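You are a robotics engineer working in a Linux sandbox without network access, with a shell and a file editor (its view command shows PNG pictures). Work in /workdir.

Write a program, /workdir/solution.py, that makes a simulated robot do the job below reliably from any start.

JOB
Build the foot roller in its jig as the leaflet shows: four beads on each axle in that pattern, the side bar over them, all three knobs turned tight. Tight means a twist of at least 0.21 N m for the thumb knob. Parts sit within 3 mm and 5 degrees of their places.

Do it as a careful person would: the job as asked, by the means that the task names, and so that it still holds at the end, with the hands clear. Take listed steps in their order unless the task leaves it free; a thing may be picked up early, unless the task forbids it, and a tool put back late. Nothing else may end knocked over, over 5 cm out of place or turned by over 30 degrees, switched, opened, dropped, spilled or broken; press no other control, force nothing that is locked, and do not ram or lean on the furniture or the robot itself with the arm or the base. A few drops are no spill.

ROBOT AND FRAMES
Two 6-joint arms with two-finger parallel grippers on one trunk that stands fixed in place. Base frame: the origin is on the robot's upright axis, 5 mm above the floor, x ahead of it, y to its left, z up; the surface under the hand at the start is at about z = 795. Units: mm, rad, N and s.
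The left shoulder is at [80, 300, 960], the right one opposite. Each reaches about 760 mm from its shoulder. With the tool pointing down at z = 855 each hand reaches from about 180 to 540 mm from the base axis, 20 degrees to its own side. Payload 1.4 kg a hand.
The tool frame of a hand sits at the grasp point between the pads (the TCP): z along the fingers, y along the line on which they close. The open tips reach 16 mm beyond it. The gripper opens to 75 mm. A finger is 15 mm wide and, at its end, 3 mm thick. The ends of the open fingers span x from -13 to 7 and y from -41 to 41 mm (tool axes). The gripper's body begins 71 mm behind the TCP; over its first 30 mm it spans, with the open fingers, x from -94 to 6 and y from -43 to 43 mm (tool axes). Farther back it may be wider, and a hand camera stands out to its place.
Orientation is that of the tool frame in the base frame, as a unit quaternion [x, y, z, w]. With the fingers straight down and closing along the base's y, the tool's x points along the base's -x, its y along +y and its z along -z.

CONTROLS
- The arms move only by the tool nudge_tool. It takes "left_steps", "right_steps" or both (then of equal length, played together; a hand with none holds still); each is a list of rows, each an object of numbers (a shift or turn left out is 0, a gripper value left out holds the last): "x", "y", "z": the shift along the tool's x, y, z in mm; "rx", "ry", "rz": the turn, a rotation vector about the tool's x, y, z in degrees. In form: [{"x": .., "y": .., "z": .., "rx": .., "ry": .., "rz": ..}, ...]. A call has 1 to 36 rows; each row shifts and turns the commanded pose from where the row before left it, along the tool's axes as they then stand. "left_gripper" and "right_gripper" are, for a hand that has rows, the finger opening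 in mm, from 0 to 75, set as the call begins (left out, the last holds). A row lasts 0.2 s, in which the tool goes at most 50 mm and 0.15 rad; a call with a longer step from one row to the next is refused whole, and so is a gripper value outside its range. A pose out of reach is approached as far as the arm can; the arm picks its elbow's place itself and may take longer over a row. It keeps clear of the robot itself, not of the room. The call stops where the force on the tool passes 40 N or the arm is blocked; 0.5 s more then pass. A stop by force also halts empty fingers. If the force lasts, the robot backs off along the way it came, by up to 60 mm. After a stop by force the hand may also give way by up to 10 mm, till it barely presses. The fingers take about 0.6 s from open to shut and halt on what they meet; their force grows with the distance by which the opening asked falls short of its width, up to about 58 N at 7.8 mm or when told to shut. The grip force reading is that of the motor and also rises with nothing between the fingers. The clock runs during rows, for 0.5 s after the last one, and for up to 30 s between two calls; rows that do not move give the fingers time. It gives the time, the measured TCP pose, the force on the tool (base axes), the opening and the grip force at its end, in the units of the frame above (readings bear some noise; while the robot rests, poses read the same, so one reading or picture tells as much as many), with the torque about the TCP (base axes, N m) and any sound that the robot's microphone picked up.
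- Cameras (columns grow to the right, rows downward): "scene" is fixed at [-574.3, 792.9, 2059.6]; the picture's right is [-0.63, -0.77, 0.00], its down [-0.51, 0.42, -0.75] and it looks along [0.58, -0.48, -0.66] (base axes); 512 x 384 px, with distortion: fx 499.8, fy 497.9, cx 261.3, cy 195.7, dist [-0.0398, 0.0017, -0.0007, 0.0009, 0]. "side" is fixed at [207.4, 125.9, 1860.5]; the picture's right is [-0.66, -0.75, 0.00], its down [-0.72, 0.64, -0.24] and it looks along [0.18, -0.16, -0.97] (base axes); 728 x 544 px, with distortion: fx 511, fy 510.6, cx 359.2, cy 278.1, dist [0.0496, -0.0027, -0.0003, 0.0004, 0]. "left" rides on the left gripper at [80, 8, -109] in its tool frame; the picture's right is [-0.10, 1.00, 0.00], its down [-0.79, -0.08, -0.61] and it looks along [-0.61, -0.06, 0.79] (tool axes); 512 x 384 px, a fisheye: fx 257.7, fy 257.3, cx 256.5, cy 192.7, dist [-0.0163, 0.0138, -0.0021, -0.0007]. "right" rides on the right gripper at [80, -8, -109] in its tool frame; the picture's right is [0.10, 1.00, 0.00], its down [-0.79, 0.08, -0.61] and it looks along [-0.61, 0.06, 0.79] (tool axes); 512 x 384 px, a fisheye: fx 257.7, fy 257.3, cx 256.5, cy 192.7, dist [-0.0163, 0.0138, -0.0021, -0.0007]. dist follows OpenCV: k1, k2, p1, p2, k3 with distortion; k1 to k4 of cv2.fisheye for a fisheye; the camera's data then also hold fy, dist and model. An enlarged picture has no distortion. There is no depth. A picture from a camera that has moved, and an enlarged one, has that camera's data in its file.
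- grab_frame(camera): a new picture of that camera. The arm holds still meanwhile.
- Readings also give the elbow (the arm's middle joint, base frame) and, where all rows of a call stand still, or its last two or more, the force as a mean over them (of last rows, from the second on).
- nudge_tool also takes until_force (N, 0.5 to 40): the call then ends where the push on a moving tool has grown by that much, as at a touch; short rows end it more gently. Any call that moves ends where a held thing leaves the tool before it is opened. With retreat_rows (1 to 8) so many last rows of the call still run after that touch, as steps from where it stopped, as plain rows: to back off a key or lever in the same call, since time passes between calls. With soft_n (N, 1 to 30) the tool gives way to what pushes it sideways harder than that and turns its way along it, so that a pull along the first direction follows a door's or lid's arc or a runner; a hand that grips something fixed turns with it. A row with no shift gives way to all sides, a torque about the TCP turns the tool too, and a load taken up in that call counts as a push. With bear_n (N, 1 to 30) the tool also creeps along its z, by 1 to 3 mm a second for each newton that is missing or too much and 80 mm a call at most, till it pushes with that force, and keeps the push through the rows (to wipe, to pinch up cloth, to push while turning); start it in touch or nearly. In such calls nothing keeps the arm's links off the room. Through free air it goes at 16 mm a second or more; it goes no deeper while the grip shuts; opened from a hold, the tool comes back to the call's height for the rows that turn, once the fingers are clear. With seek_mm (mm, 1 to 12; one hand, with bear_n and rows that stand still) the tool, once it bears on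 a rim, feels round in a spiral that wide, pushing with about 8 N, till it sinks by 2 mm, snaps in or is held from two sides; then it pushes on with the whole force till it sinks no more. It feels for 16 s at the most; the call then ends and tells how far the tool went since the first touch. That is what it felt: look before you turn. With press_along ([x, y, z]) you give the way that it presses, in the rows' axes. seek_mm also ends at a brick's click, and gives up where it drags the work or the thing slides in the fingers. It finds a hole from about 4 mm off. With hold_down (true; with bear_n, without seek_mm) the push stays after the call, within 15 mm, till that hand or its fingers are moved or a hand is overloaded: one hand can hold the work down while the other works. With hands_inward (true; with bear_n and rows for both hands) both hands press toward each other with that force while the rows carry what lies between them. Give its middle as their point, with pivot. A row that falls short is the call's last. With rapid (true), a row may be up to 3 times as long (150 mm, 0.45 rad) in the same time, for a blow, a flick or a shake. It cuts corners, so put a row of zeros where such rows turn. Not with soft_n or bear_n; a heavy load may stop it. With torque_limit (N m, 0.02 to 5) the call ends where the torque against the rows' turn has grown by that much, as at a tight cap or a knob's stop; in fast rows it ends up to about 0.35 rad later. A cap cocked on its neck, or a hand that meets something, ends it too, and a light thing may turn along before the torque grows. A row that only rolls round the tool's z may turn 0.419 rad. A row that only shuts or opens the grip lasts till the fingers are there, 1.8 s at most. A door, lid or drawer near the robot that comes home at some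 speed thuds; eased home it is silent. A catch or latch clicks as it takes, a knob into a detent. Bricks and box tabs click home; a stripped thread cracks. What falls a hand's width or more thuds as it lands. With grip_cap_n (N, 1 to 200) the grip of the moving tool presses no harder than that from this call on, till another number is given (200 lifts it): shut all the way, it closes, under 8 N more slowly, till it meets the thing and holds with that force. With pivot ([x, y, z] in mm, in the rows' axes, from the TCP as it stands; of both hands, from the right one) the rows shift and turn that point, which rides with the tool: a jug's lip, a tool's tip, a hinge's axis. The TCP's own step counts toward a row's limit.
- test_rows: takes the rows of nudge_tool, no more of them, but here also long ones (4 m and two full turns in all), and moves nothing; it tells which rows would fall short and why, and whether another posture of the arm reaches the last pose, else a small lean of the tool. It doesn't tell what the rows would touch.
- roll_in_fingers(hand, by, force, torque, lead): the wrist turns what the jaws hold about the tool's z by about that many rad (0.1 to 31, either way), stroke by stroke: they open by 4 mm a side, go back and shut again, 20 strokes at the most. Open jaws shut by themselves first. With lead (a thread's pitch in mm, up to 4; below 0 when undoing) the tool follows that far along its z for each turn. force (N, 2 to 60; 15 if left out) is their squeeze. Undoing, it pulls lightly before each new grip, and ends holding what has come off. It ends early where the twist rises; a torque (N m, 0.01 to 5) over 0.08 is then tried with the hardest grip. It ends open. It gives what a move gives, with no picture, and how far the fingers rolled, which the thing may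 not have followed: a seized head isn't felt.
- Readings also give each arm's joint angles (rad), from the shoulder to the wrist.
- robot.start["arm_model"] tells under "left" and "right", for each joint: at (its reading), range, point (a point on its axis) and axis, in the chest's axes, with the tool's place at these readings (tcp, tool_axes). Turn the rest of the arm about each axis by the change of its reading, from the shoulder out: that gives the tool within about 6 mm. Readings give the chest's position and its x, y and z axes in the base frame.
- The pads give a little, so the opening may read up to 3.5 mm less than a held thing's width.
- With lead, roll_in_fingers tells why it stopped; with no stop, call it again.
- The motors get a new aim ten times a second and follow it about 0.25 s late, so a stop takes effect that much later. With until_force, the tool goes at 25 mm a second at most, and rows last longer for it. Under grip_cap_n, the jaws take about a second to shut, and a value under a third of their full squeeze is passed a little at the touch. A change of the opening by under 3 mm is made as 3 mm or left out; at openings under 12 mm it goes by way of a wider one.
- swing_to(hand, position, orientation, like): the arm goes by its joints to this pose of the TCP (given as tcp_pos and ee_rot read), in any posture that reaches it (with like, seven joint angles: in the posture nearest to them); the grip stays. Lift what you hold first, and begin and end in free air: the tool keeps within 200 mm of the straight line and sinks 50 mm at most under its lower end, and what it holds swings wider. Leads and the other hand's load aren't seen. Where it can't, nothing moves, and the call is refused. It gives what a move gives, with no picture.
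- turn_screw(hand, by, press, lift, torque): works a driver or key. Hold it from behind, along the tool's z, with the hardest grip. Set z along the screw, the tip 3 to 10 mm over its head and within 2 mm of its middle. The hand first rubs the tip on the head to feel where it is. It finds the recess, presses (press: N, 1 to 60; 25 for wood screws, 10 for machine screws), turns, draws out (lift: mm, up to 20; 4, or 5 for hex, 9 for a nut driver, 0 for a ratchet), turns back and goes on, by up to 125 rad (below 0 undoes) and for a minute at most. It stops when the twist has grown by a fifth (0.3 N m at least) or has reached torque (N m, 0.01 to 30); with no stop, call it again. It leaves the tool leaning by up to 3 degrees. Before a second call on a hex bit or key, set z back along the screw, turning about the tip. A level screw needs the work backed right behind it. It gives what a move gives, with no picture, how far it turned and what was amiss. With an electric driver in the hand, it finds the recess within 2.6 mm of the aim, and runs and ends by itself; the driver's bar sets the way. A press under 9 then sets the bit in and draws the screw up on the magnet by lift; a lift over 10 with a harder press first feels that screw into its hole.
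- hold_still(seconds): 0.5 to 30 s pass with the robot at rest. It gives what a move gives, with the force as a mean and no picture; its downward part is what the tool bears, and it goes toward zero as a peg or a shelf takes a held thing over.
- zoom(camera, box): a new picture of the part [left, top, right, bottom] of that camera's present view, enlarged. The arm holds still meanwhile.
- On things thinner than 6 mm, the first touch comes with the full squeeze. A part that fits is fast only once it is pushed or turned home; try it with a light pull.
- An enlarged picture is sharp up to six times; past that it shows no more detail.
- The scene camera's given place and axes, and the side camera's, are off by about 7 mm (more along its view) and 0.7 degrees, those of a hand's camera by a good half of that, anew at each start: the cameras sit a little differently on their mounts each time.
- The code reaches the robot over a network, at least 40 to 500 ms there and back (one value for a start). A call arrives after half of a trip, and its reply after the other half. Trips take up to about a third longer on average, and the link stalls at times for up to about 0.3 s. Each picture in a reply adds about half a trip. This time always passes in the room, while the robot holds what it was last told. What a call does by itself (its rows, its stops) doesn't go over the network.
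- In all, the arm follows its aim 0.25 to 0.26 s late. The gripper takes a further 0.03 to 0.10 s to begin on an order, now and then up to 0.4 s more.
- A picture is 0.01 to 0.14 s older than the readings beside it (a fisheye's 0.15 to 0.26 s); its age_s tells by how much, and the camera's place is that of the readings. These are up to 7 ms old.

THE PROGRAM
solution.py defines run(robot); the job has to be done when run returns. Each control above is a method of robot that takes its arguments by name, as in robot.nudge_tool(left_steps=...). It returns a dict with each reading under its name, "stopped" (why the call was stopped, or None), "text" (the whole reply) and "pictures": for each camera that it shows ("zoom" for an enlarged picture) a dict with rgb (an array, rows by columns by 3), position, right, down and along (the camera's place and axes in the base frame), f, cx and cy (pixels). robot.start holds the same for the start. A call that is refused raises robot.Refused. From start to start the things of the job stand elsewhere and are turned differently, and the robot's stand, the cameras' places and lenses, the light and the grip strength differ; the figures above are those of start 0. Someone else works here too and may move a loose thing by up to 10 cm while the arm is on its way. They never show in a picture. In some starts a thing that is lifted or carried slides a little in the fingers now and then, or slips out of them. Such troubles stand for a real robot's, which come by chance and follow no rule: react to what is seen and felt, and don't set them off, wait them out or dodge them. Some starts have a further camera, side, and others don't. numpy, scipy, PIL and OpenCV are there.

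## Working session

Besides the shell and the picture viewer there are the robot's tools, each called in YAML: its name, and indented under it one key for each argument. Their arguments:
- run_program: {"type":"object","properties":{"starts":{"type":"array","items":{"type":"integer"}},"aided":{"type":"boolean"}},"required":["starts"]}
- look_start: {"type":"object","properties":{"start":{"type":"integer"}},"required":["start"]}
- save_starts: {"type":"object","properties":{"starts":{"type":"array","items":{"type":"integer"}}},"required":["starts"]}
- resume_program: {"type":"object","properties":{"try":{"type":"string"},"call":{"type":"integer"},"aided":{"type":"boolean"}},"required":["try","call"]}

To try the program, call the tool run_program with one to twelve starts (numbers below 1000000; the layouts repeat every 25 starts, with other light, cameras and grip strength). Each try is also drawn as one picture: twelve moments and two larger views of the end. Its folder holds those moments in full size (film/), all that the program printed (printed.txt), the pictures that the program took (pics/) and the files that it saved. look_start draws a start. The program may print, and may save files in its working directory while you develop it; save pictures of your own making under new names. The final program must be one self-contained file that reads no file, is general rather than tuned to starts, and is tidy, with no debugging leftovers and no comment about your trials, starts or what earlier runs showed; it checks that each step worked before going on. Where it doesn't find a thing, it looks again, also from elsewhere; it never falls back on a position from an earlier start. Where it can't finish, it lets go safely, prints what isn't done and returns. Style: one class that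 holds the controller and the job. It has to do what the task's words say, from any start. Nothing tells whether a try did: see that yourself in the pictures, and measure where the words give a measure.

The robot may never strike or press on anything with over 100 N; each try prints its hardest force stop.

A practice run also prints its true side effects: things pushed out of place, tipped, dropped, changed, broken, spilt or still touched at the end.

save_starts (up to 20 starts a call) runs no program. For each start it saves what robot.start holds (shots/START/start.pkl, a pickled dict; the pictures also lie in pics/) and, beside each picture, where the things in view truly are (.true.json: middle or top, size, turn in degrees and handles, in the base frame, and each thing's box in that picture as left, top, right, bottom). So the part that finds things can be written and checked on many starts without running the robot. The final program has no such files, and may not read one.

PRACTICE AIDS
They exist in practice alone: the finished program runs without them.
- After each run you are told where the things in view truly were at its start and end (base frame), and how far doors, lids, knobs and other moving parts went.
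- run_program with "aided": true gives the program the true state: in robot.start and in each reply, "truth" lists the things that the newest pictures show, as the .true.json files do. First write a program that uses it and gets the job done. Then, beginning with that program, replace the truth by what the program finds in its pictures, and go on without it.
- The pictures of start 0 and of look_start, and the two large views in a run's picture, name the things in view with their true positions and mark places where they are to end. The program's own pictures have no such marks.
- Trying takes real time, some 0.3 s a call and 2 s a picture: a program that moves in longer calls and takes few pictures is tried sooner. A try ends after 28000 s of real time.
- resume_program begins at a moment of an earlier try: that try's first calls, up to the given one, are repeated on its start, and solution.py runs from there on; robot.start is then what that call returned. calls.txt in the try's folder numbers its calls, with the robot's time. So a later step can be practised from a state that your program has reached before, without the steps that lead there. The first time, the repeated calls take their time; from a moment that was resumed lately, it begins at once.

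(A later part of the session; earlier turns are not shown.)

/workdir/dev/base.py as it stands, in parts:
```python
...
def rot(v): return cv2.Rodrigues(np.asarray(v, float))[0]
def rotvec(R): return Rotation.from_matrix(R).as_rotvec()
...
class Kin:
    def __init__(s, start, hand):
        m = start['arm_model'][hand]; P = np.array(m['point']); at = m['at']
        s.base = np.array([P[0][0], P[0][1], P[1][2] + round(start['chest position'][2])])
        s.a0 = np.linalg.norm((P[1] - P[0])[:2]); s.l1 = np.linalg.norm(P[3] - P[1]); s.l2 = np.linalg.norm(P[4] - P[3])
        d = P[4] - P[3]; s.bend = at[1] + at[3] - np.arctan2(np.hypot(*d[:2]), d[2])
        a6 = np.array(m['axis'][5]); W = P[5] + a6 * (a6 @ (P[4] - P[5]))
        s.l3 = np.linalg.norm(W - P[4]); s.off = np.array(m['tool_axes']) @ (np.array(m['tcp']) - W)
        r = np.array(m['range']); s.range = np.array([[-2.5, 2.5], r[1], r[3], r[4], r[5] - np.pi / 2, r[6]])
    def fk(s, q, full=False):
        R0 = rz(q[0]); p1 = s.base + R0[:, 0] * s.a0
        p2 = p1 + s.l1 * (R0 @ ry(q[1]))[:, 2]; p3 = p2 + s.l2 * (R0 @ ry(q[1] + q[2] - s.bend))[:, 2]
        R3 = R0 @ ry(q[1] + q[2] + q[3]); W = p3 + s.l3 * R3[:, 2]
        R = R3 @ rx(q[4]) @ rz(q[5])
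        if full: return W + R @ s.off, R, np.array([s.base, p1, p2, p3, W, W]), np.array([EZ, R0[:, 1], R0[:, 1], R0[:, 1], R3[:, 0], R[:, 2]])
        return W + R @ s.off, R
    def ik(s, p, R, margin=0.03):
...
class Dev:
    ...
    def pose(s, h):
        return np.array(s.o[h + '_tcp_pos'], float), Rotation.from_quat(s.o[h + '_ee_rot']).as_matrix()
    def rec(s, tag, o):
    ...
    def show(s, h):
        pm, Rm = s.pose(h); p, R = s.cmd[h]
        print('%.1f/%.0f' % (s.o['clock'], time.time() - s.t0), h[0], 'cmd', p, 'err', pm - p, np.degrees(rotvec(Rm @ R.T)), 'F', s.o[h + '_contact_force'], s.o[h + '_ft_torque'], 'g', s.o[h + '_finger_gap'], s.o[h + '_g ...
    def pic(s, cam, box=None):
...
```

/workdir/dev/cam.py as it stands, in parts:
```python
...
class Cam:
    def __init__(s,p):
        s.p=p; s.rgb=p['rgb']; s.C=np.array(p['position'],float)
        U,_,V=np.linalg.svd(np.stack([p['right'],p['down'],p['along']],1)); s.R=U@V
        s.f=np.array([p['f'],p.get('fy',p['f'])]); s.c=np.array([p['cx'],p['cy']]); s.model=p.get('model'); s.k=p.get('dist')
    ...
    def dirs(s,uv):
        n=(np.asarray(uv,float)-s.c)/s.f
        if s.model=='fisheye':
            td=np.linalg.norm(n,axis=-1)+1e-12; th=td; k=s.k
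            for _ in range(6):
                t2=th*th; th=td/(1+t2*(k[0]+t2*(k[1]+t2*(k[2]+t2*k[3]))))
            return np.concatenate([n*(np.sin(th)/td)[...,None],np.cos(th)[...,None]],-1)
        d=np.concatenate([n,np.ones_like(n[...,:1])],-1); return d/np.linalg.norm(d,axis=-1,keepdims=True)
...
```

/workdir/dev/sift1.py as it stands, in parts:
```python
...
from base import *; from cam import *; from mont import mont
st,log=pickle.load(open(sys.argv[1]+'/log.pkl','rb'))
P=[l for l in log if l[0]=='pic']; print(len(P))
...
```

View /workdir/v/a.png

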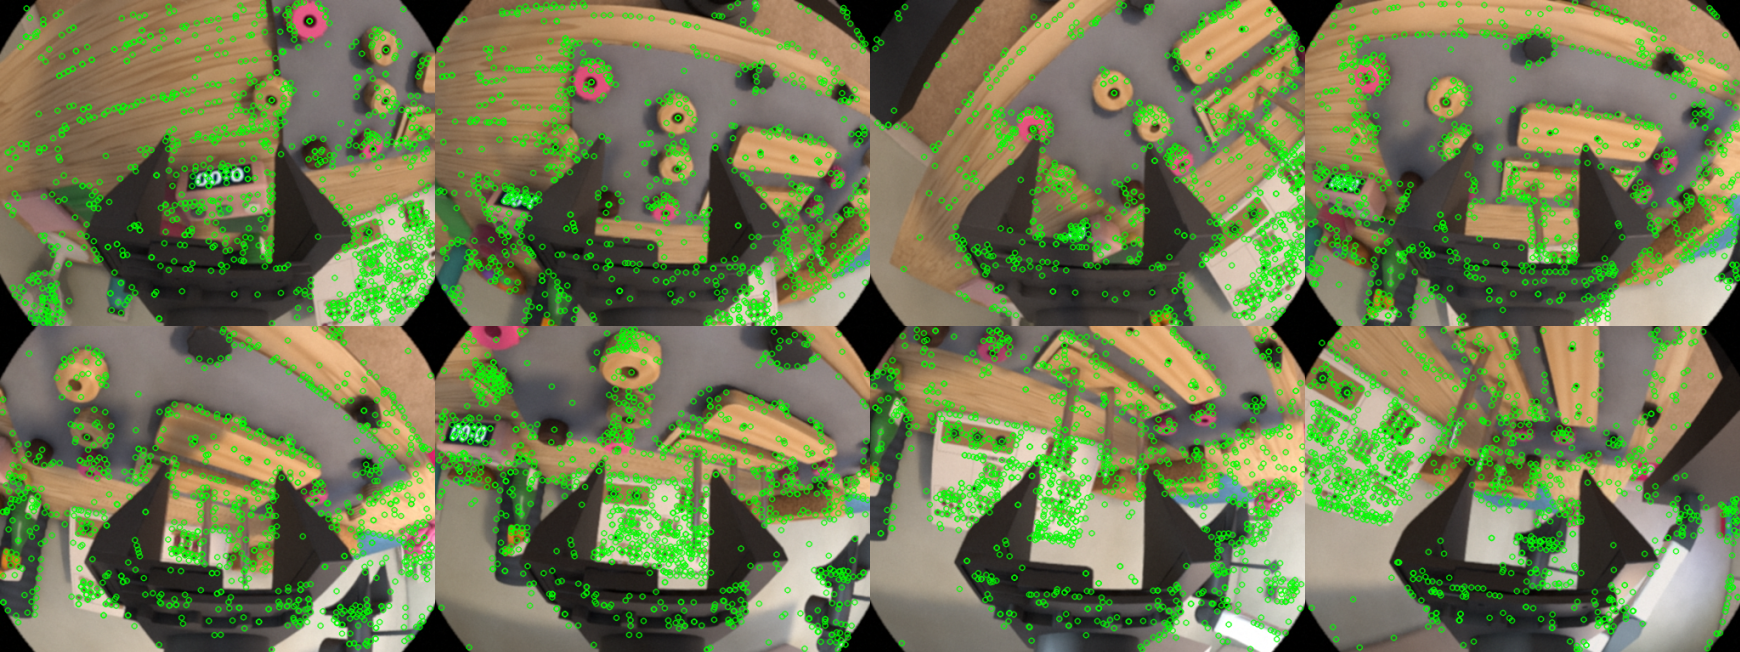

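```bash
cd /workdir; cat > dev/ba1.py <<'EOF'
import sys; sys.path.insert(0,'dev')
from base import *; from cam import *; from mont import mont
from scipy.sparse.csgraph import connected_components
import scipy.sparse as sp
run=sys.argv[1]
st,log=pickle.load(open(run+'/log.pkl','rb'))
P=[l for l in log if l[0]=='pic']
sift=cv2.SIFT_create(contrastThreshold=0.02,enable_precise_upscale=True)
cams=[Cam(l[3]) for l in P]; hands=[l[1] for l in P]
masks={}
for h in ['left','right']:
    mx=np.percentile([c.rgb.max(2) for c,hh in zip(cams,hands) if hh==h],85,axis=0)
    m=(mx>85).astype(np.uint8); m[310:,80:430]=0; masks[h]=cv2.erode(m,np.ones((13,13)))
F=[]
for c,h in zip(cams,hands):
    k,d=sift.detectAndCompute(cv2.cvtColor(c.rgb,cv2.COLOR_RGB2GRAY),masks[h])
    uv=np.array([x.pt for x in k]); sz=np.array([x.size for x in k]); d=np.sqrt(d/d.sum(1,keepdims=True)); ok=sz<14
    F.append((c.dirs(uv[ok]),d[ok],uv[ok]))
off=np.r_[0,np.cumsum([len(f[0]) for f in F])]
E=[]
for i in range(len(F)):
    for j in range(i):
        D=np.sqrt(np.maximum(0,2-2*F[i][1]@F[j][1].T)); b=D.argmin(1); s=np.partition(D,1,axis=1)
        a=np.nonzero((s[:,0]<0.8*s[:,1])&(D.argmin(0)[b]==np.arange(len(b))))[0]; b=b[a]
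        if len(a)<20: continue
        x=F[i][0][a]; y=F[j][0][b]
        M,inl=cv2.findEssentialMat(x[:,:2]/x[:,2:],y[:,:2]/y[:,2:],np.eye(3),cv2.USAC_ACCURATE,0.999,0.005)
        if inl is None or inl.sum()<18: continue
        inl=inl.ravel()>0; E.append(np.c_[off[i]+a[inl],off[j]+b[inl]])
print('pairs',len(E)); E=np.concatenate(E)
n,lab=connected_components(sp.coo_matrix((np.ones(len(E)),(E[:,0],E[:,1])),(off[-1],)*2),directed=False)
ci=np.repeat(np.arange(len(F)),np.diff(off)); B=np.concatenate([f[0] for f in F]); UV=np.concatenate([f[2] for f in F])
cnt=np.bincount(lab); keep=cnt[lab]>=3
ci,B,UV,pi=ci[keep],B[keep],UV[keep],np.unique(lab[keep],return_inverse=True)[1]
Rs=np.array([c.R for c in cams]); Cs=np.array([c.C for c in cams]); R0,C0=Rs.copy(),Cs.copy()
def skew(v):
    z=np.zeros(len(v)); return np.array([[z,-v[:,2],v[:,1]],[v[:,2],z,-v[:,0]],[-v[:,1],v[:,0],z]]).transpose(2,0,1)
def tri():
    w=np.einsum('nij,nj->ni',Rs[ci],B); M=np.eye(3)-w[:,:,None]*w[:,None,:]*(1-1e-4)
    A=np.zeros((pi.max()+1,3,3)); b=np.zeros((pi.max()+1,3)); np.add.at(A,pi,M); np.add.at(b,pi,np.einsum('nij,nj->ni',M,Cs[ci]+500*w))
    return np.linalg.solve(A,b[...,None])[...,0]
X=tri(); N=len(cams); NP=len(X)
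for it,sc in enumerate([10,10,5,5,3,3,2,2,1,1,1,.7,.7,.5,.5,.5,.5,.5,.5]):
    if it in(2,4,6): X=tri()
    w=np.einsum('nij,nj->ni',Rs[ci],B); d=X[pi]-Cs[ci]; L=np.linalg.norm(d,axis=1); u=d/L[:,None]
    r=(u-w)*257; e=np.linalg.norm(r,axis=1); W=1/(1+(e/sc)**2)/(0.5*sc)**2*(L>80)
    JX=257*(np.eye(3)-u[:,:,None]*u[:,None,:])/L[:,None,None]; JC=np.concatenate([257*skew(w),-JX],2)
    U=np.zeros((N,6,6)); V=np.zeros((NP,3,3))+1e-5*np.eye(3); Wm=np.zeros((NP,N,6,3)); gc=np.zeros((N,6)); gx=np.zeros((NP,3))
    np.add.at(U,ci,W[:,None,None]*JC.transpose(0,2,1)@JC); np.add.at(V,pi,W[:,None,None]*JX.transpose(0,2,1)@JX); np.add.at(Wm,(pi,ci),W[:,None,None]*JC.transpose(0,2,1)@JX)
    np.add.at(gc,ci,np.einsum('n,nij,ni->nj',W,JC,r)); np.add.at(gx,pi,np.einsum('n,nij,ni->nj',W,JX,r))
    pw=np.r_[[1/.06**2]*3,[1/10**2]*3]; U+=np.diag(pw); gc+=pw*np.c_[rotvec(Rs@R0.transpose(0,2,1)),Cs-C0]
    Vi=np.linalg.inv(V); Wm=Wm.reshape(NP,N*6,3); Y=Wm@Vi
    from scipy.linalg import block_diag
    S=block_diag(*U)-np.tensordot(Y,Wm,([0,2],[0,2])); dc=-np.linalg.solve(S,gc.ravel()-np.einsum('pij,pj->i',Y,gx))
    X-=np.einsum('pij,pj->pi',Vi,gx+np.einsum('pij,i->pj',Wm,dc)); dc=dc.reshape(N,6)
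    Rs=Rotation.from_rotvec(dc[:,:3]).as_matrix()@Rs; Cs=Cs+dc[:,3:]
print('obs',len(e),'median err',np.median(e),'inl',np.bincount(ci,e<1).astype(int))
pickle.dump((Rs,Cs,R0,C0,hands,[l[4] for l in P],st),open('dev/ba_'+run.split('/')[-1]+'.pkl','wb'))
if len(sys.argv)>2:
  for i in range(N):
    tcp=np.array(P[i][4][hands[i]+'_tcp_pos']); dR=Rs[i]@R0[i].T
    print(i,hands[i][0],np.degrees(rotvec(dR)),Cs[i]+dR@(tcp-C0[i])-tcp)
EOF
time python3 dev/ba1.py runs/006_start0 v; python3 dev/ba1.py runs/006_start25; python3 dev/ba1.py runs/006_start1
```

```text
pairs 322
obs 9578 median err 0.330098463285726 inl [141  85  99 118 133  76 156 135 149 158 155 364 365 253 250 448 434 399 446 151  46  69 116 107  31 100  90  86 157 119 182 196 203 171 241 232 249 219]
0 r [ 1.67 -0.56 -0.34] [-3.96  7.01  2.2 ]
1 r [ 0.74 -0.22 -1.09] [-6.53  2.57  2.8 ]
2 r [ 0.01 -0.15 -0.69] [-1.11 -0.88 -0.56]
3 r [-0.93  0.11 -1.12] [-7.82 -1.61 -3.14]
4 r [ 0.09 -0.37 -0.23] [-1.28 -2.46 -3.1 ]
5 r [ 0.09 -0.02 -0.37] [-9.63  5.23  4.22]
6 r [-1.39 -0.07 -0.31] [ 3.15 -7.3  -3.89]
7 r [-1.5  -0.2  -1.12] [ 0.64 -5.62 -1.63]
8 r [-2.84  0.04 -0.16] [  8.69 -10.25  -6.8 ]
9 r [-1.74 -0.19 -0.25] [-1.07 -0.56 -5.62]
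10 r [-2.12  0.15  0.39] [ 6.67 -3.72 -6.33]
11 r [-2.12 -0.2   0.04] [ 3.   -0.24 -6.14]
12 r [-2.35 -0.46  0.07] [ 1.94 -4.09 -4.86]
13 r [-2.88 -0.06  0.09] [  5.09 -10.48  -5.03]
14 r [-1.8  -0.39 -0.22] [-7.31  1.02 -2.36]
15 r [-2.3  -0.07 -0.01] [ 2.09 -2.86 -6.1 ]
16 r [-2.01 -0.23  0.11] [ 2.58 -4.19 -4.79]
17 r [-2.02 -0.12  0.17] [ 1.29 -1.37 -5.3 ]
18 r [-2.28 -0.18 -0.14] [ 3.07 -4.87 -5.52]
19 l [-3.37 -0.33  1.67] [  1.66 -13.85   7.87]
20 l [-1.75 -0.02  2.81] [ 1.85 -6.46  9.7 ]
21 l [-0.74  0.24  2.42] [ 3.23 -2.25  7.27]
22 l [-0.24  0.51  2.7 ] [0.79 0.38 2.89]
23 l [-1.05  0.41  1.73] [ 1.71 -4.57  5.22]
24 l [-1.82  1.26  1.56] [-3.09 -6.34  9.38]
25 l [0.28 0.46 1.99] [2.09 3.33 4.17]
26 l [0.7  0.3  2.73] [3.73 3.36 6.01]
27 l [0.82 0.9  1.08] [ 4.22  8.71 -2.48]
28 l [0.03 1.38 0.98] [ 1.66  4.23 -1.51]
29 l [-0.42  0.91 -0.05] [ 2.04  2.33 -5.06]
30 l [-0.37  1.18 -0.  ] [-1.01  2.14 -5.69]
31 l [-0.06  0.89  0.06] [-2.7   4.89 -3.32]
32 l [0.29 0.49 0.31] [-2.39  5.74 -3.6 ]
33 l [0.07 1.81 0.28] [-5.31  3.75 -0.67]
34 l [-0.21  1.17  0.42] [-0.64  4.7  -2.68]
35 l [-0.05  0.97  0.27] [-1.6   3.44 -2.62]
36 l [-0.06  1.04  0.55] [-0.69  5.14 -2.42]
37 l [-0.17  1.1   0.2 ] [-1.58  2.59 -3.12]
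pairs 354
obs 10063 median err 0.31037448658167294 inl [147  59 114 110 102  54 152 126 114 123 131 338 296 245 232 399 419 347 398 151  97  86 141 143  46 136 114 124 149 165 262 267 274 194 302 358 380 306]
pairs 367
obs 11668 median err 0.32103740273833903 inl [178  78 116 159 152  67 134 102 149 246 245 355 350 273 286 431 457 425 434 129  81  95 142 117  42 174 118 134 210 203 299 304 305 218 350 371 384 362]
real	0m14.374s
user	0m27.272s
sys	0m0.180s
```

```bash
cd /workdir; cat > dev/armfit.py <<'EOF'
import sys; sys.path.insert(0,'dev')
from base import *
from scipy.optimize import least_squares
for run in ['006_start0','006_start25','006_start1']:
  Rs,Cs,R0,C0,hands,O,st=pickle.load(open('dev/ba_'+run+'.pkl','rb'))
  _,log=pickle.load(open('runs/'+run+'/log.pkl','rb')); cm=[log[i-1][1] for i,l in enumerate(log) if l[0]=='pic']
  for h in ['right','left']:
    I=[i for i in range(len(hands)) if hands[i]==h]; k=Kin(st,h)
    T=[(np.array(O[i][h+'_tcp_pos']),Rotation.from_quat(O[i][h+'_ee_rot']).as_matrix()) for i in I]
    Rm=Rotation.from_matrix([t[1].T@R0[i] for t,i in zip(T,I)]).mean().as_matrix(); tm=np.mean([(C0[i]-t[0])@t[1] for t,i in zip(T,I)],0)
    Q=np.array([k.ik(C0[i]-R0[i]@Rm.T@tm,R0[i]@Rm.T,-1) for i in I]); QC=np.array([k.ik(*cm[i][h],-1) for i in I]); S=np.clip((QC-Q)/np.abs(QC-Q).mean(0)*2,-1,1)
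    def tau(q):
        p,R,Pj,A=k.fk(q,True); com=[(Pj[1]+Pj[2])/2,(Pj[2]+Pj[3])/2,(Pj[3]+Pj[4])/2,Pj[4]+R[:,2]*70]; m=[1.4,1.0,.45,1.0]
        t=np.zeros(6)
        for j in range(1,5): t[j]=sum(A[j]@np.cross(c-Pj[j],[0,0,-9.81e-3*mm]) for c,mm in list(zip(com,m))[j-1:])
        return t
    TA=np.array([tau(q) for q in Q])
    def res(x,use,raw=False):
        x=x.reshape(-1,6)*use[:,None]*sc; o=[]
        for q,t,s,i in zip(Q,TA,S,I):
            p,R=k.fk(q+x[0]+x[1]*(q-Q.mean(0))+x[2]*t-x[3]*s+x[6]*(q-Q.mean(0))**2)
            Rb=rot(x[5,:3]); C=Rb@(p+R@(tm+x[4,3:])-k.base)+k.base+x[5,3:]; Rc=Rb@R@rot(x[4,:3])@Rm
            o.append(np.r_[np.degrees(rotvec(Rc@Rs[i].T))/.15,(C+Rc[:,2]*135-Cs[i]-Rs[i][:,2]*135)/.7])
        return np.array(o)*([.15]*3+[.7]*3) if raw else np.r_[np.ravel(o),(x/sc).ravel()]
    sc=np.array([[.03]*6,[.03]*6,[.005]*6,[.005]*6,[.01]*3+[4]*3,[.02]*3+[8]*3,[.01]*6])
    for name,use in [('off',[1,0,0,0,1,1,0]),('+flex',[1,0,1,0,1,1,0]),('+gain',[1,1,0,0,1,1,0]),('+gain+flex+bl',[1,1,1,1,1,1,0]),('+flex+bl',[1,0,1,1,1,1,0])]:
        use=np.array(use); r=least_squares(res,np.zeros(42),args=(use,),max_nfev=6); e=res(r.x,use,True)
        print(run,h[0],name,'rms',e.std(0))
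    x=r.x.reshape(-1,6)*sc
    print('   off',np.degrees(x[0]),'flex',np.degrees(x[2]),'bl',np.degrees(x[3]),'\n   cam',np.degrees(x[4,:3]),x[4,3:],'base',np.degrees(x[5,:3]),x[5,3:])
EOF
OMP_NUM_THREADS=1 python3 dev/armfit.py
```

```text
006_start0 r off rms [0.16 0.21 0.2  0.82 1.11 0.75]
006_start0 r +flex rms [0.12 0.14 0.2  0.7  0.95 0.55]
006_start0 r +gain rms [0.11 0.13 0.15 0.65 0.89 0.54]
006_start0 r +gain+flex+bl rms [0.05 0.07 0.07 0.34 0.31 0.31]
006_start0 r +flex+bl rms [0.05 0.09 0.09 0.55 0.51 0.37]
   off [-1.18 -1.57  1.56  3.44 -1.18 -1.03] flex [-0.    0.13 -0.01  0.6   0.27  0.  ] bl [0.17 0.13 0.04 0.05 0.15 0.17] 
   cam [-0.14 -0.1  -0.27] [-6.41  3.74  9.65] base [-0.73 -4.44 -0.52] [ 11.27   4.98 -12.64]
006_start0 l off rms [0.16 0.19 0.17 0.79 1.07 0.7 ]
006_start0 l +flex rms [0.12 0.13 0.17 0.72 0.93 0.56]
006_start0 l +gain rms [0.11 0.12 0.12 0.69 0.86 0.56]
006_start0 l +gain+flex+bl rms [0.08 0.1  0.07 0.4  0.39 0.43]
006_start0 l +flex+bl rms [0.08 0.11 0.06 0.57 0.56 0.46]
   off [ 0.1  -1.09  1.37  3.42  2.67 -1.53] flex [-0.    0.12  0.02  0.49  0.35 -0.  ] bl [0.16 0.13 0.07 0.05 0.13 0.13] 
   cam [ 0.2  -0.38 -0.17] [-0.23  0.06 -2.06] base [-0.13 -4.53  0.04] [ 20.54  -3.04 -18.05]
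006_start25 r off rms [0.17 0.23 0.22 0.98 1.31 1.07]
006_start25 r +flex rms [0.12 0.18 0.22 0.81 1.03 0.77]
006_start25 r +gain rms [0.1  0.18 0.16 0.68 0.85 0.6 ]
006_start25 r +gain+flex+bl rms [0.07 0.12 0.07 0.34 0.41 0.38]
006_start25 r +flex+bl rms [0.07 0.15 0.09 0.68 0.8  0.65]
   off [-1.25 -2.14  2.62  3.28 -1.23 -1.07] flex [-0.    0.18 -0.1   0.78  0.37 -0.  ] bl [0.17 0.14 0.07 0.06 0.18 0.17] 
   cam [-0.37  0.5  -0.08] [-9.54 -0.36  5.52] base [ 0.02 -5.01 -0.56] [ 11.08   9.2  -16.87]
006_start25 l off rms [0.17 0.21 0.17 0.69 1.27 0.8 ]
006_start25 l +flex rms [0.13 0.17 0.18 0.58 1.03 0.51]
006_start25 l +gain rms [0.11 0.16 0.13 0.55 0.88 0.46]
006_start25 l +gain+flex+bl rms [0.07 0.12 0.05 0.25 0.45 0.3 ]
006_start25 l +flex+bl rms [0.06 0.13 0.05 0.46 0.73 0.47]
   off [ 0.04 -1.38  1.38  3.81  2.58 -1.25] flex [ 0.    0.15 -0.02  0.59  0.36  0.  ] bl [0.18 0.11 0.05 0.05 0.13 0.13] 
   cam [ 0.09 -0.02 -0.16] [-0.68  0.46  1.8 ] base [ 0.3  -5.    0.02] [ 20.04  -2.24 -18.83]
006_start1 r off rms [0.1  0.16 0.14 0.63 0.73 0.8 ]
006_start1 r +flex rms [0.09 0.12 0.14 0.58 0.54 0.52]
006_start1 r +gain rms [0.08 0.11 0.12 0.54 0.46 0.44]
006_start1 r +gain+flex+bl rms [0.05 0.1  0.07 0.37 0.35 0.38]
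006_start1 r +flex+bl rms [0.06 0.11 0.08 0.47 0.45 0.49]
   off [-1.19 -1.24  0.81 -5.83 -0.39 -2.84] flex [-0.    0.1  -0.07  0.48  0.23 -0.  ] bl [0.12 0.02 0.04 0.06 0.14 0.07] 
   cam [ 0.17 -0.59 -0.13] [ 0.43 -4.14 -2.4 ] base [-0.35  1.33 -0.53] [-23.98  11.08   7.48]
006_start1 l off rms [0.13 0.17 0.17 0.69 1.   0.56]
006_start1 l +flex rms [0.09 0.11 0.18 0.62 0.86 0.31]
006_start1 l +gain rms [0.07 0.1  0.13 0.68 0.84 0.23]
006_start1 l +gain+flex+bl rms [0.05 0.06 0.05 0.32 0.25 0.21]
006_start1 l +flex+bl rms [0.06 0.08 0.05 0.37 0.32 0.29]
   off [-0.85 -0.72 -0.   -0.23  2.1  -5.42] flex [-0.    0.1   0.07  0.44  0.3   0.  ] bl [0.19 0.04 0.01 0.05 0.12 0.1 ] 
   cam [-0.05  0.7  -0.55] [ 3.35 -0.88 -5.7 ] base [-0.4   1.55 -0.38] [17.65 12.31  2.82]
```

```bash
cd /workdir; mkdir -p src; cat > src/a_geom.py <<'EOF'
"""Builds the foot roller in its jig: twelve beads, the side bar and three thumb knobs.

Lengths are in mm and angles in rad; poses are 4 x 4 matrices in the base frame.
"""
from types import SimpleNamespace as Record

import cv2
import numpy as np
from scipy import ndimage, sparse
from scipy.linalg import block_diag
from scipy.spatial.transform import Rotation

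DEG = np.pi / 180
EX, EY, EZ = np.eye(3)


# ---------------------------------------------------------------- poses

def norm(v):
    return np.sqrt(np.sum(np.square(v), axis=-1))


def unit(v):
    return v / (norm(v)[..., None] + 1e-12)


def wrap(angle, period=2 * np.pi):
    return (angle + period / 2) % period - period / 2


def bearing(v):
    return np.arctan2(v[1], v[0])


def angle_between(a, b):
    return np.arccos(np.clip(unit(a) @ unit(b), -1, 1))


def rot(vector):
    return cv2.Rodrigues(np.asarray(vector, float))[0]


def rotvec(matrix):
    return Rotation.from_matrix(matrix).as_rotvec()


def skew(v):
    return np.cross(np.eye(3), np.asarray(v)[..., None, :])


def rigid(turn=None, shift=(0, 0, 0)):
    pose = np.eye(4)
    if turn is not None:
        pose[:3, :3] = turn
    pose[:3, 3] = shift
    return pose


def inv(pose):
    return rigid(pose[:3, :3].T, -pose[:3, 3] @ pose[:3, :3])


def apply(pose, points):
    return np.asarray(points, float) @ pose[:3, :3].T + pose[:3, 3]


def shifted(pose, shift):
    return rigid(pose[:3, :3], pose[:3, 3] + shift)


def stepped(pose, step):
    """The pose turned about its own origin by step[:3] and shifted by step[3:], in base axes."""
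    return rigid(rot(step[:3]) @ pose[:3, :3], pose[:3, 3] + step[3:])


def difference(pose, origin):
    """The step that leads from origin to pose."""
    return np.r_[rotvec(pose[:3, :3] @ origin[:3, :3].T), pose[:3, 3] - origin[:3, 3]]


def tool_turn(heading, lean):
    """Tool axes for fingers that lean out of the downward vertical toward a heading."""
    return rot(EZ * heading) @ rot(-EY * lean) @ np.diag([-1.0, 1.0, -1.0])


# ---------------------------------------------------------------- arms

LINK_WEIGHTS = np.array([13.7, 9.8, 4.4, 9.8])
# Expected size of an arm's faults. Rows: joint offsets, gear ratios, sag per N m, backlash,
# the camera's seat (turn, shift) and the shoulder's seat (turn, shift).
FAULT_SPREAD = np.array([[0.02, 0.02, 0.02, 0.05, 0.05, 0.05],
                         [0.003] * 6,
                         [1e-6, 0.002, 0.002, 0.008, 0.008, 1e-6],
                         [0.003, 0.002, 0.001, 0.001, 0.003, 0.003],
                         [0.006, 0.006, 0.006, 4, 4, 4],
                         [0.001, 0.001, 0.001, 0.5, 0.5, 0.5]])


def make_arm(start, name):
    """Link lengths, joint ranges and the camera's seat, out of the robot's own description."""
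    model = start["arm_model"][name]
    points, ranges = np.array(model["point"]), np.array(model["range"])
    forearm, yaw_axis = points[4] - points[3], np.array(model["axis"][5])
    wrist = points[5] + yaw_axis * (yaw_axis @ (points[4] - points[5]))
    arm = Record(
        name=name, side=np.sign(points[0][1]),
        base=np.r_[points[0][:2], points[1][2]] + np.round(start["chest position"], -1),
        lengths=(norm((points[1] - points[0])[:2]), norm(points[3] - points[1]), norm(forearm),
                 norm(wrist - points[4])),
        bend=model["at"][1] + model["at"][3] - np.arctan2(norm(forearm[:2]), forearm[2]),
        tip=np.array(model["tool_axes"]) @ (model["tcp"] - wrist),
        limits=np.array([[-2.5, 2.5], ranges[1], ranges[3], ranges[4], ranges[5] - np.pi / 2, ranges[6]]),
        faults=np.zeros((6, 6)), slack=np.zeros(6), command=read_pose(start, name),
        gap=start[name + "_finger_gap"])
    arm.mount = inv(arm.command) @ camera_pose(start["pictures"][name])
    arm.joints = solve_joints(arm, arm.command)
    return arm


def read_pose(reply, name):
    return rigid(Rotation.from_quat(reply[name + "_ee_rot"]).as_matrix(), reply[name + "_tcp_pos"])


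def chain(arm, q):
    """The tool's pose, and a point and the direction of each joint's axis."""
    reach, upper, fore, link = arm.lengths
    yaw = rot(EZ * q[0])
    shoulder = arm.base + reach * yaw[:, 0]
    elbow = shoulder + upper * (yaw @ rot(EY * q[1]))[:, 2]
    knuckle = elbow + fore * (yaw @ rot(EY * (q[1] + q[2] - arm.bend)))[:, 2]
    pitch = yaw @ rot(EY * (q[1] + q[2] + q[3]))
    wrist = knuckle + link * pitch[:, 2]
    turn = pitch @ rot(EX * q[4]) @ rot(EZ * q[5])
    return (rigid(turn, wrist + turn @ arm.tip),
            np.array([arm.base, shoulder, elbow, knuckle, wrist, wrist]),
            np.array([EZ, yaw[:, 1], yaw[:, 1], yaw[:, 1], pitch[:, 0], turn[:, 2]]))


def solve_joints(arm, pose, margin=0.0):
    """The joint angles for a tool pose, or None if they are not that far inside their ranges."""
    reach, upper, fore, link = arm.lengths
    wrist = apply(pose, -arm.tip) - arm.base
    yaw = bearing(wrist)
    turn = rot(-EZ * yaw) @ pose[:3, :3]
    swing = -np.arcsin(np.clip(turn[1, 2], -1, 1))
    pitch = np.arctan2(turn[0, 2], turn[2, 2]) % (2 * np.pi)
    roll = bearing((rot(-EX * swing) @ rot(-EY * pitch) @ turn)[:, 0])
    out, up = norm(wrist[:2]) - reach - link * np.sin(pitch), wrist[2] - link * np.cos(pitch)
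    fold = (out ** 2 + up ** 2 - upper ** 2 - fore ** 2) / (2 * upper * fore)
    if margin and abs(fold) > np.cos(0.2 + 2 * margin):
        return None
    elbow = np.arccos(np.clip(fold, -1, 1))
    shoulder = np.arctan2(out, up) - np.arctan2(fore * np.sin(elbow), upper + fore * np.cos(elbow))
    q = np.array([yaw, shoulder, elbow + arm.bend, pitch - shoulder - elbow - arm.bend, swing, roll])
    inside = np.all(q > arm.limits[:, 0] + margin) and np.all(q < arm.limits[:, 1] - margin)
    return q if inside or not margin else None


def fault_terms(arm, q, slack):
    """What each joint's offset, gear ratio, sag and backlash are multiplied by in this posture."""
    pose, points, axes = chain(arm, q)
    centres = np.vstack([(points[1:4] + points[2:5]) / 2, points[4] + 70 * pose[:3, 2]])
    load = np.zeros(6)
    for j in range(1, 5):
        moment = LINK_WEIGHTS[j - 1:] @ (centres[j - 1:] - points[j]) / 1000
        load[j] = moment[0] * axes[j][1] - moment[1] * axes[j][0]
    return np.array([np.ones(6), q, load, -slack])


def true_joints(arm, q, slack):
    return q + np.sum(arm.faults[:4] * fault_terms(arm, q, slack), axis=0)


def shoulder_seat(arm):
    home = rigid(shift=arm.base)
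    return stepped(home, arm.faults[5]) @ inv(home)


def true_pose(arm, q, slack):
    """Where the tool really is when the motors read q."""
    return shoulder_seat(arm) @ chain(arm, true_joints(arm, q, slack))[0]


def motor_joints(arm, pose, slack=np.zeros(6), margin=0.03):
    """What the motors have to read for the tool really to be at a pose; None if out of reach."""
    goal = solve_joints(arm, inv(shoulder_seat(arm)) @ pose, margin)
    if goal is None:
        return None
    q = goal - arm.faults[0]
    q = q + goal - true_joints(arm, q, slack)
    return q if np.all(q > arm.limits[:, 0] + margin) and np.all(q < arm.limits[:, 1] - margin) else None


def camera_seat(arm):
    return stepped(arm.mount, arm.faults[4])


# ---------------------------------------------------------------- cameras

def camera_pose(picture):
    u, _, vt = np.linalg.svd(np.column_stack([picture["right"], picture["down"], picture["along"]]))
    return rigid(u @ vt, picture["position"])


def make_view(picture, arm):
    """A hand camera's picture together with the pose that the arm's model gives it."""
    q = solve_joints(arm, camera_pose(picture) @ inv(arm.mount))
    return Record(rgb=picture["rgb"], hand=arm.name, joints=q, slack=arm.slack.copy(), gap=arm.gap,
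                  pose=true_pose(arm, q, arm.slack) @ camera_seat(arm),
                  focal=np.array([picture["f"], picture.get("fy", picture["f"])]),
                  centre=np.array([picture["cx"], picture["cy"]]),
                  fisheye=np.r_[picture["dist"][::-1], 1] if picture.get("model") == "fisheye" else None)


def project(view, points):
    local = (np.asarray(points, float) - view.pose[:3, 3]) @ view.pose[:3, :3]
    if view.fisheye is None:
        scale = 1 / np.maximum(local[..., 2], 1e-3)
    else:
        radius = norm(local[..., :2]) + 1e-9
        angle = np.arctan2(radius, local[..., 2])
        scale = angle * np.polyval(view.fisheye, np.minimum(angle, 1.5) ** 2) / radius
    return local[..., :2] * scale[..., None] * view.focal + view.centre


def sight_lines(view, pixels):
    """Unit vectors through pixels, in the camera's axes."""
    flat = (np.asarray(pixels, float) - view.centre) / view.focal
    if view.fisheye is None:
        return unit(np.concatenate([flat, np.ones_like(flat[..., :1])], axis=-1))
    angle = radius = norm(flat)[..., None] + 1e-9
    for _ in range(6):
        angle = radius / np.polyval(view.fisheye, angle ** 2)
    return np.concatenate([flat * np.sin(angle) / radius, np.cos(angle)], axis=-1)


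# ---------------------------------------------------------------- calibration

def track_features(views):
    """Spots seen in three or more views: each sighting's view, spot and line of sight."""
    sift = cv2.SIFT_create(contrastThreshold=0.015, enable_precise_upscale=True)
    lines, marks = [], []
    for view in views:
        grey = cv2.cvtColor(view.rgb, cv2.COLOR_RGB2GRAY)
        keys, words = sift.detectAndCompute(grey, cv2.erode(view.open, np.ones((11, 11))))
        small = np.array([key.size < 14 for key in keys])
        lines.append(sight_lines(view, np.array([key.pt for key in keys])[small]))
        marks.append(np.sqrt(words[small] / words[small].sum(axis=1, keepdims=True)))
    first = np.r_[0, np.cumsum([len(line) for line in lines])]
    links = []
    for i, j in zip(*np.triu_indices(len(views), 1)):
        unlike = 1 - marks[i] @ marks[j].T
        best, (near, second) = unlike.argmin(axis=1), np.partition(unlike, 1, axis=1)[:, :2].T
        a = np.flatnonzero((near < 0.64 * second) & (unlike.argmin(axis=0)[best] == np.arange(len(best))))
        if len(a) < 18:
            continue
        here, there = lines[i][a], lines[j][best[a]]
        _, agree = cv2.findEssentialMat(here[:, :2] / here[:, 2:], there[:, :2] / there[:, 2:], np.eye(3),
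                                        cv2.USAC_ACCURATE, 0.999, 0.005)
        if agree is not None and agree.sum() >= 16:
            links.append(np.c_[first[i] + a, first[j] + best[a]][agree.ravel() > 0])
    links = np.concatenate(links)
    graph = sparse.coo_matrix((np.ones(len(links)), links.T), (first[-1], first[-1]))
    spot = sparse.csgraph.connected_components(graph, directed=False)[1]
    keep = np.bincount(spot)[spot] >= 3
    return (np.repeat(np.arange(len(views)), np.diff(first))[keep],
            np.unique(spot[keep], return_inverse=True)[1], np.concatenate(lines)[keep])


def fault_effects(arm, view):
    """The camera pose that the model gives for a view, and how each fault would move it."""
    _, points, axes = chain(arm, true_joints(arm, view.joints, view.slack))
    tool = true_pose(arm, view.joints, view.slack)
    camera = tool @ camera_seat(arm)
    by_joint = np.c_[axes, np.cross(axes, camera[:3, 3] - points)].T
    by_shoulder = np.eye(6)
    by_shoulder[3:, :3] = -skew(camera[:3, 3] - arm.base)
    blocks = [by_joint * term for term in fault_terms(arm, view.joints, view.slack)]
    return camera, np.hstack(blocks + [block_diag(tool[:3, :3], tool[:3, :3]), by_shoulder])


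def calibrate(arms, views):
    """Bundle adjustment of the arms' faults and the views' poses; gives the well-placed spots."""
    seen_in, spot, lines = track_features(views)
    n, count = len(views), spot.max() + 1
    scatter = np.array([0.002] * 3 + [0.6] * 3)

    def gathered(shape, index, values):
        total = np.zeros(shape + values.shape[1:])
        np.add.at(total, index, values)
        return total

    for k, tolerance in enumerate(np.repeat([0.06, 0.03, 0.015, 0.008, 0.004, 0.002], 3)):
        poses = np.array([view.pose for view in views])[seen_in]
        eyes, rays = poses[:, :3, 3], np.einsum("nij,nj->ni", poses[:, :3, :3], lines)
        if k in (0, 2, 4, 7):
            across = np.eye(3) - 0.9999 * rays[:, :, None] * rays[:, None, :]
            spots = np.linalg.solve(gathered((count,), spot, across),
                                    gathered((count,), spot, across @ (eyes + 500 * rays)[..., None]))[..., 0]
        distance, toward = norm(spots[spot] - eyes), unit(spots[spot] - eyes)
        miss = norm(toward - rays)
        weight = (2 * (distance > 80) / np.hypot(tolerance, miss))[:, None, None]
        error = weight * (toward - rays)[..., None]
        by_spot = weight * (np.eye(3) - toward[:, :, None] * toward[:, None, :]) / distance[:, None, None]
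        by_view = np.concatenate([weight * skew(rays), -by_spot], axis=2).transpose(0, 2, 1)
        spread = np.linalg.inv(gathered((count,), spot, by_spot @ by_spot) + 1e-5 * np.eye(3))
        pull = gathered((count,), spot, by_spot @ error)
        mixed = gathered((count, n), (spot, seen_in), by_view @ by_spot).reshape(count, 6 * n, 3)
        reduced = mixed @ spread
        prior = np.tile(FAULT_SPREAD.ravel() ** -2, len(arms))
        matrix = block_diag(block_diag(*gathered((n,), seen_in, by_view @ by_view.transpose(0, 2, 1)))
                            - np.tensordot(reduced, mixed, ([0, 2], [0, 2])), np.diag(prior))
        slope = np.r_[gathered((n,), seen_in, by_view @ error).ravel() - (reduced @ pull).sum(axis=0)[:, 0],
                      prior * np.ravel([arm.faults for arm in arms])]
        for i, view in enumerate(views):
            a = [arm.name for arm in arms].index(view.hand)
            modelled, effects = fault_effects(arms[a], view)
            columns = np.r_[6 * i + np.arange(6), 6 * n + 36 * a + np.arange(36)]
            rows = np.c_[np.eye(6), -effects] / scatter[:, None]
            matrix[np.ix_(columns, columns)] += rows.T @ rows
            slope[columns] += rows.T @ (difference(view.pose, modelled) / scatter)
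        step = -np.linalg.solve(matrix, slope)
        spots -= (spread @ (pull + (step[:6 * n] @ mixed)[..., None]))[..., 0]
        for view, change in zip(views, step.reshape(-1, 6)):
            view.pose = stepped(view.pose, change)
        for arm, change in zip(arms, step[6 * n:].reshape(-1, 6, 6)):
            arm.faults = arm.faults + change
    sure = (np.bincount(spot, miss < 0.004) >= 3) & (np.trace(spread, axis1=1, axis2=2) < 9)
    return spots[sure], np.median(miss)
EOF
cat > dev/t_cal.py <<'EOF'
import sys,pickle,time; sys.path.insert(0,'src')
import a_geom; from a_geom import *
np.set_printoptions(precision=2, suppress=True, linewidth=220)
S0=FAULT_SPREAD.copy(); tf=track_features
for run in ['006_start0','006_start25','006_start1']:
  st,log=pickle.load(open('runs/'+run+'/log.pkl','rb')); cache=None
  for name,g,b in [('tight',.1,.1),('gain',10,.1),('base',.1,20)]:
    FAULT_SPREAD[:]=S0; FAULT_SPREAD[1]*=g; FAULT_SPREAD[5]*=b
    arms={h:make_arm(st,h) for h in ['left','right']}; views=[]
    for l in log:
        if l[0]=='move':
            for h,a in arms.items():
                q=solve_joints(a,read_pose(l[2],h)); a.slack=np.clip(a.slack+(q-a.joints)/0.0026,-1,1); a.joints=q
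        else: views.append(make_view(l[3],arms[l[1]]))
    for h in arms:
        m=(np.percentile([v.rgb.max(2) for v in views if v.hand==h],85,axis=0)>85).astype(np.uint8); m[310:,80:430]=0
        for v in views:
            if v.hand==h: v.open=m
    t=time.time()
    if cache is None: cache=tf(views); a_geom.track_features=lambda v:cache
    sp,med=calibrate(list(arms.values()),views)
    print(run,name,len(sp),'%.3f px'%(med*257),'%.1fs'%(time.time()-t))
    for h,a in arms.items():
        e=np.array([difference(v.pose,fault_effects(a,v)[0]) for v in views if v.hand==h]); e[:,:3]/=DEG
        print('  ',h[0],'rms',np.sqrt((e**2).mean(0)),*(['off',a.faults[0]/DEG,'flex',a.faults[2,1:5]/DEG,'bl',a.faults[3]/DEG,'cam',a.faults[4,3:]] if name=='tight' else [a.faults[1]*100,a.faults[4,3:]] if name=='gain' else [a.faults[5,:3]/DEG,a.faults[5,3:],a.faults[4,3:]]))
EOF
export OMP_NUM_THREADS=1; python3 dev/t_cal.py
```

```text
006_start0 tight 957 0.386 px 24.0s
   l rms [0.07 0.09 0.06 0.32 0.31 0.52] off [ 0.91  0.9   0.22  3.73  2.58 -1.73] flex [0.02 0.01 0.43 0.54] bl [0.17 0.06 0.02 0.05 0.13 0.13] cam [ 1.22  0.58 -3.23]
   r rms [0.06 0.08 0.09 0.38 0.32 0.23] off [-0.77  0.03  0.39  3.99 -1.09 -1.11] flex [0.05 0.   0.52 0.31] bl [ 0.17  0.08 -0.01  0.04  0.18  0.17] cam [-5.15  4.13  8.8 ]
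006_start0 gain 955 0.385 px 1.1s
   l rms [0.06 0.08 0.06 0.33 0.29 0.51] [ 0.44  0.41  0.61  0.01 -0.85 -0.05] [ 1.55  0.53 -2.56]
   r rms [0.05 0.08 0.07 0.34 0.32 0.24] [ 0.69  0.28 -0.11 -0.68 -0.54 -0.16] [-4.89  4.11  8.89]
006_start0 base 957 0.385 px 1.1s
   l rms [0.06 0.09 0.06 0.3  0.31 0.44] [ 0.28 -0.21  0.35] [ 1.44 -1.5  -0.26] [ 0.9   0.56 -3.5 ]
   r rms [0.05 0.07 0.08 0.36 0.33 0.26] [-0.27 -0.11 -0.58] [-1.74 -0.32  0.89] [-5.32  4.06  8.9 ]
006_start25 tight 1023 0.350 px 22.8s
   l rms [0.06 0.1  0.06 0.3  0.28 0.41] off [ 0.95  0.82  0.32  3.76  2.6  -1.41] flex [0.02 0.01 0.39 0.43] bl [0.17 0.06 0.01 0.04 0.14 0.13] cam [1.21 1.07 0.5 ]
   r rms [0.07 0.1  0.09 0.3  0.26 0.29] off [-0.69  0.03  0.31  4.11 -1.12 -0.99] flex [ 0.06 -0.02  0.6   0.43] bl [ 0.16  0.09 -0.01  0.05  0.19  0.16] cam [-7.26 -0.61  4.19]
006_start25 gain 1023 0.351 px 1.1s
   l rms [0.06 0.09 0.06 0.3  0.27 0.4 ] [ 0.32  0.42  0.43 -0.05 -0.68 -0.04] [1.45 1.03 0.95]
   r rms [0.05 0.1  0.07 0.28 0.23 0.27] [ 0.7   0.32 -0.24 -1.21 -0.8  -0.09] [-7.1  -0.62  4.4 ]
006_start25 base 1022 0.350 px 1.1s
   l rms [0.06 0.09 0.05 0.28 0.3  0.35] [ 0.29 -0.13  0.4 ] [ 0.65 -1.31 -0.37] [0.95 1.06 0.07]
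   r rms [0.06 0.1  0.08 0.27 0.26 0.32] [-0.12 -0.12 -0.49] [-1.59 -0.6   2.35] [-7.36 -0.65  4.47]
006_start1 tight 1019 0.357 px 21.8s
   l rms [0.05 0.07 0.06 0.4  0.32 0.43] off [ 2.92 -1.04  0.5  -0.25  2.12 -5.79] flex [0.11 0.02 0.44 0.63] bl [0.16 0.05 0.02 0.07 0.1  0.08] cam [ 3.46  0.49 -5.76]
   r rms [0.07 0.08 0.1  0.48 0.38 0.51] off [ 2.21 -1.53  0.75 -5.95 -0.4  -3.16] flex [ 0.1  -0.02  0.46  0.31] bl [0.08 0.03 0.03 0.06 0.09 0.05] cam [ 0.23 -4.18 -2.62]
006_start1 gain 1018 0.359 px 1.2s
   l rms [0.05 0.06 0.07 0.27 0.3  0.37] [-0.07  0.75 -1.11 -1.55 -1.07  0.03] [ 3.13  0.4  -5.8 ]
   r rms [0.06 0.08 0.09 0.34 0.35 0.41] [-0.16  0.39 -1.64 -2.14 -0.57 -0.11] [-0.21 -4.1  -3.38]
006_start1 base 1014 0.359 px 1.1s
   l rms [0.04 0.06 0.06 0.22 0.3  0.31] [ 0.06 -0.12  0.52] [8.55 1.92 0.59] [ 4.43  0.47 -6.41]
   r rms [0.05 0.07 0.1  0.27 0.33 0.39] [-0.04 -0.1   0.32] [-10.31  -6.27   0.71] [ 1.19 -4.21 -3.18]
```

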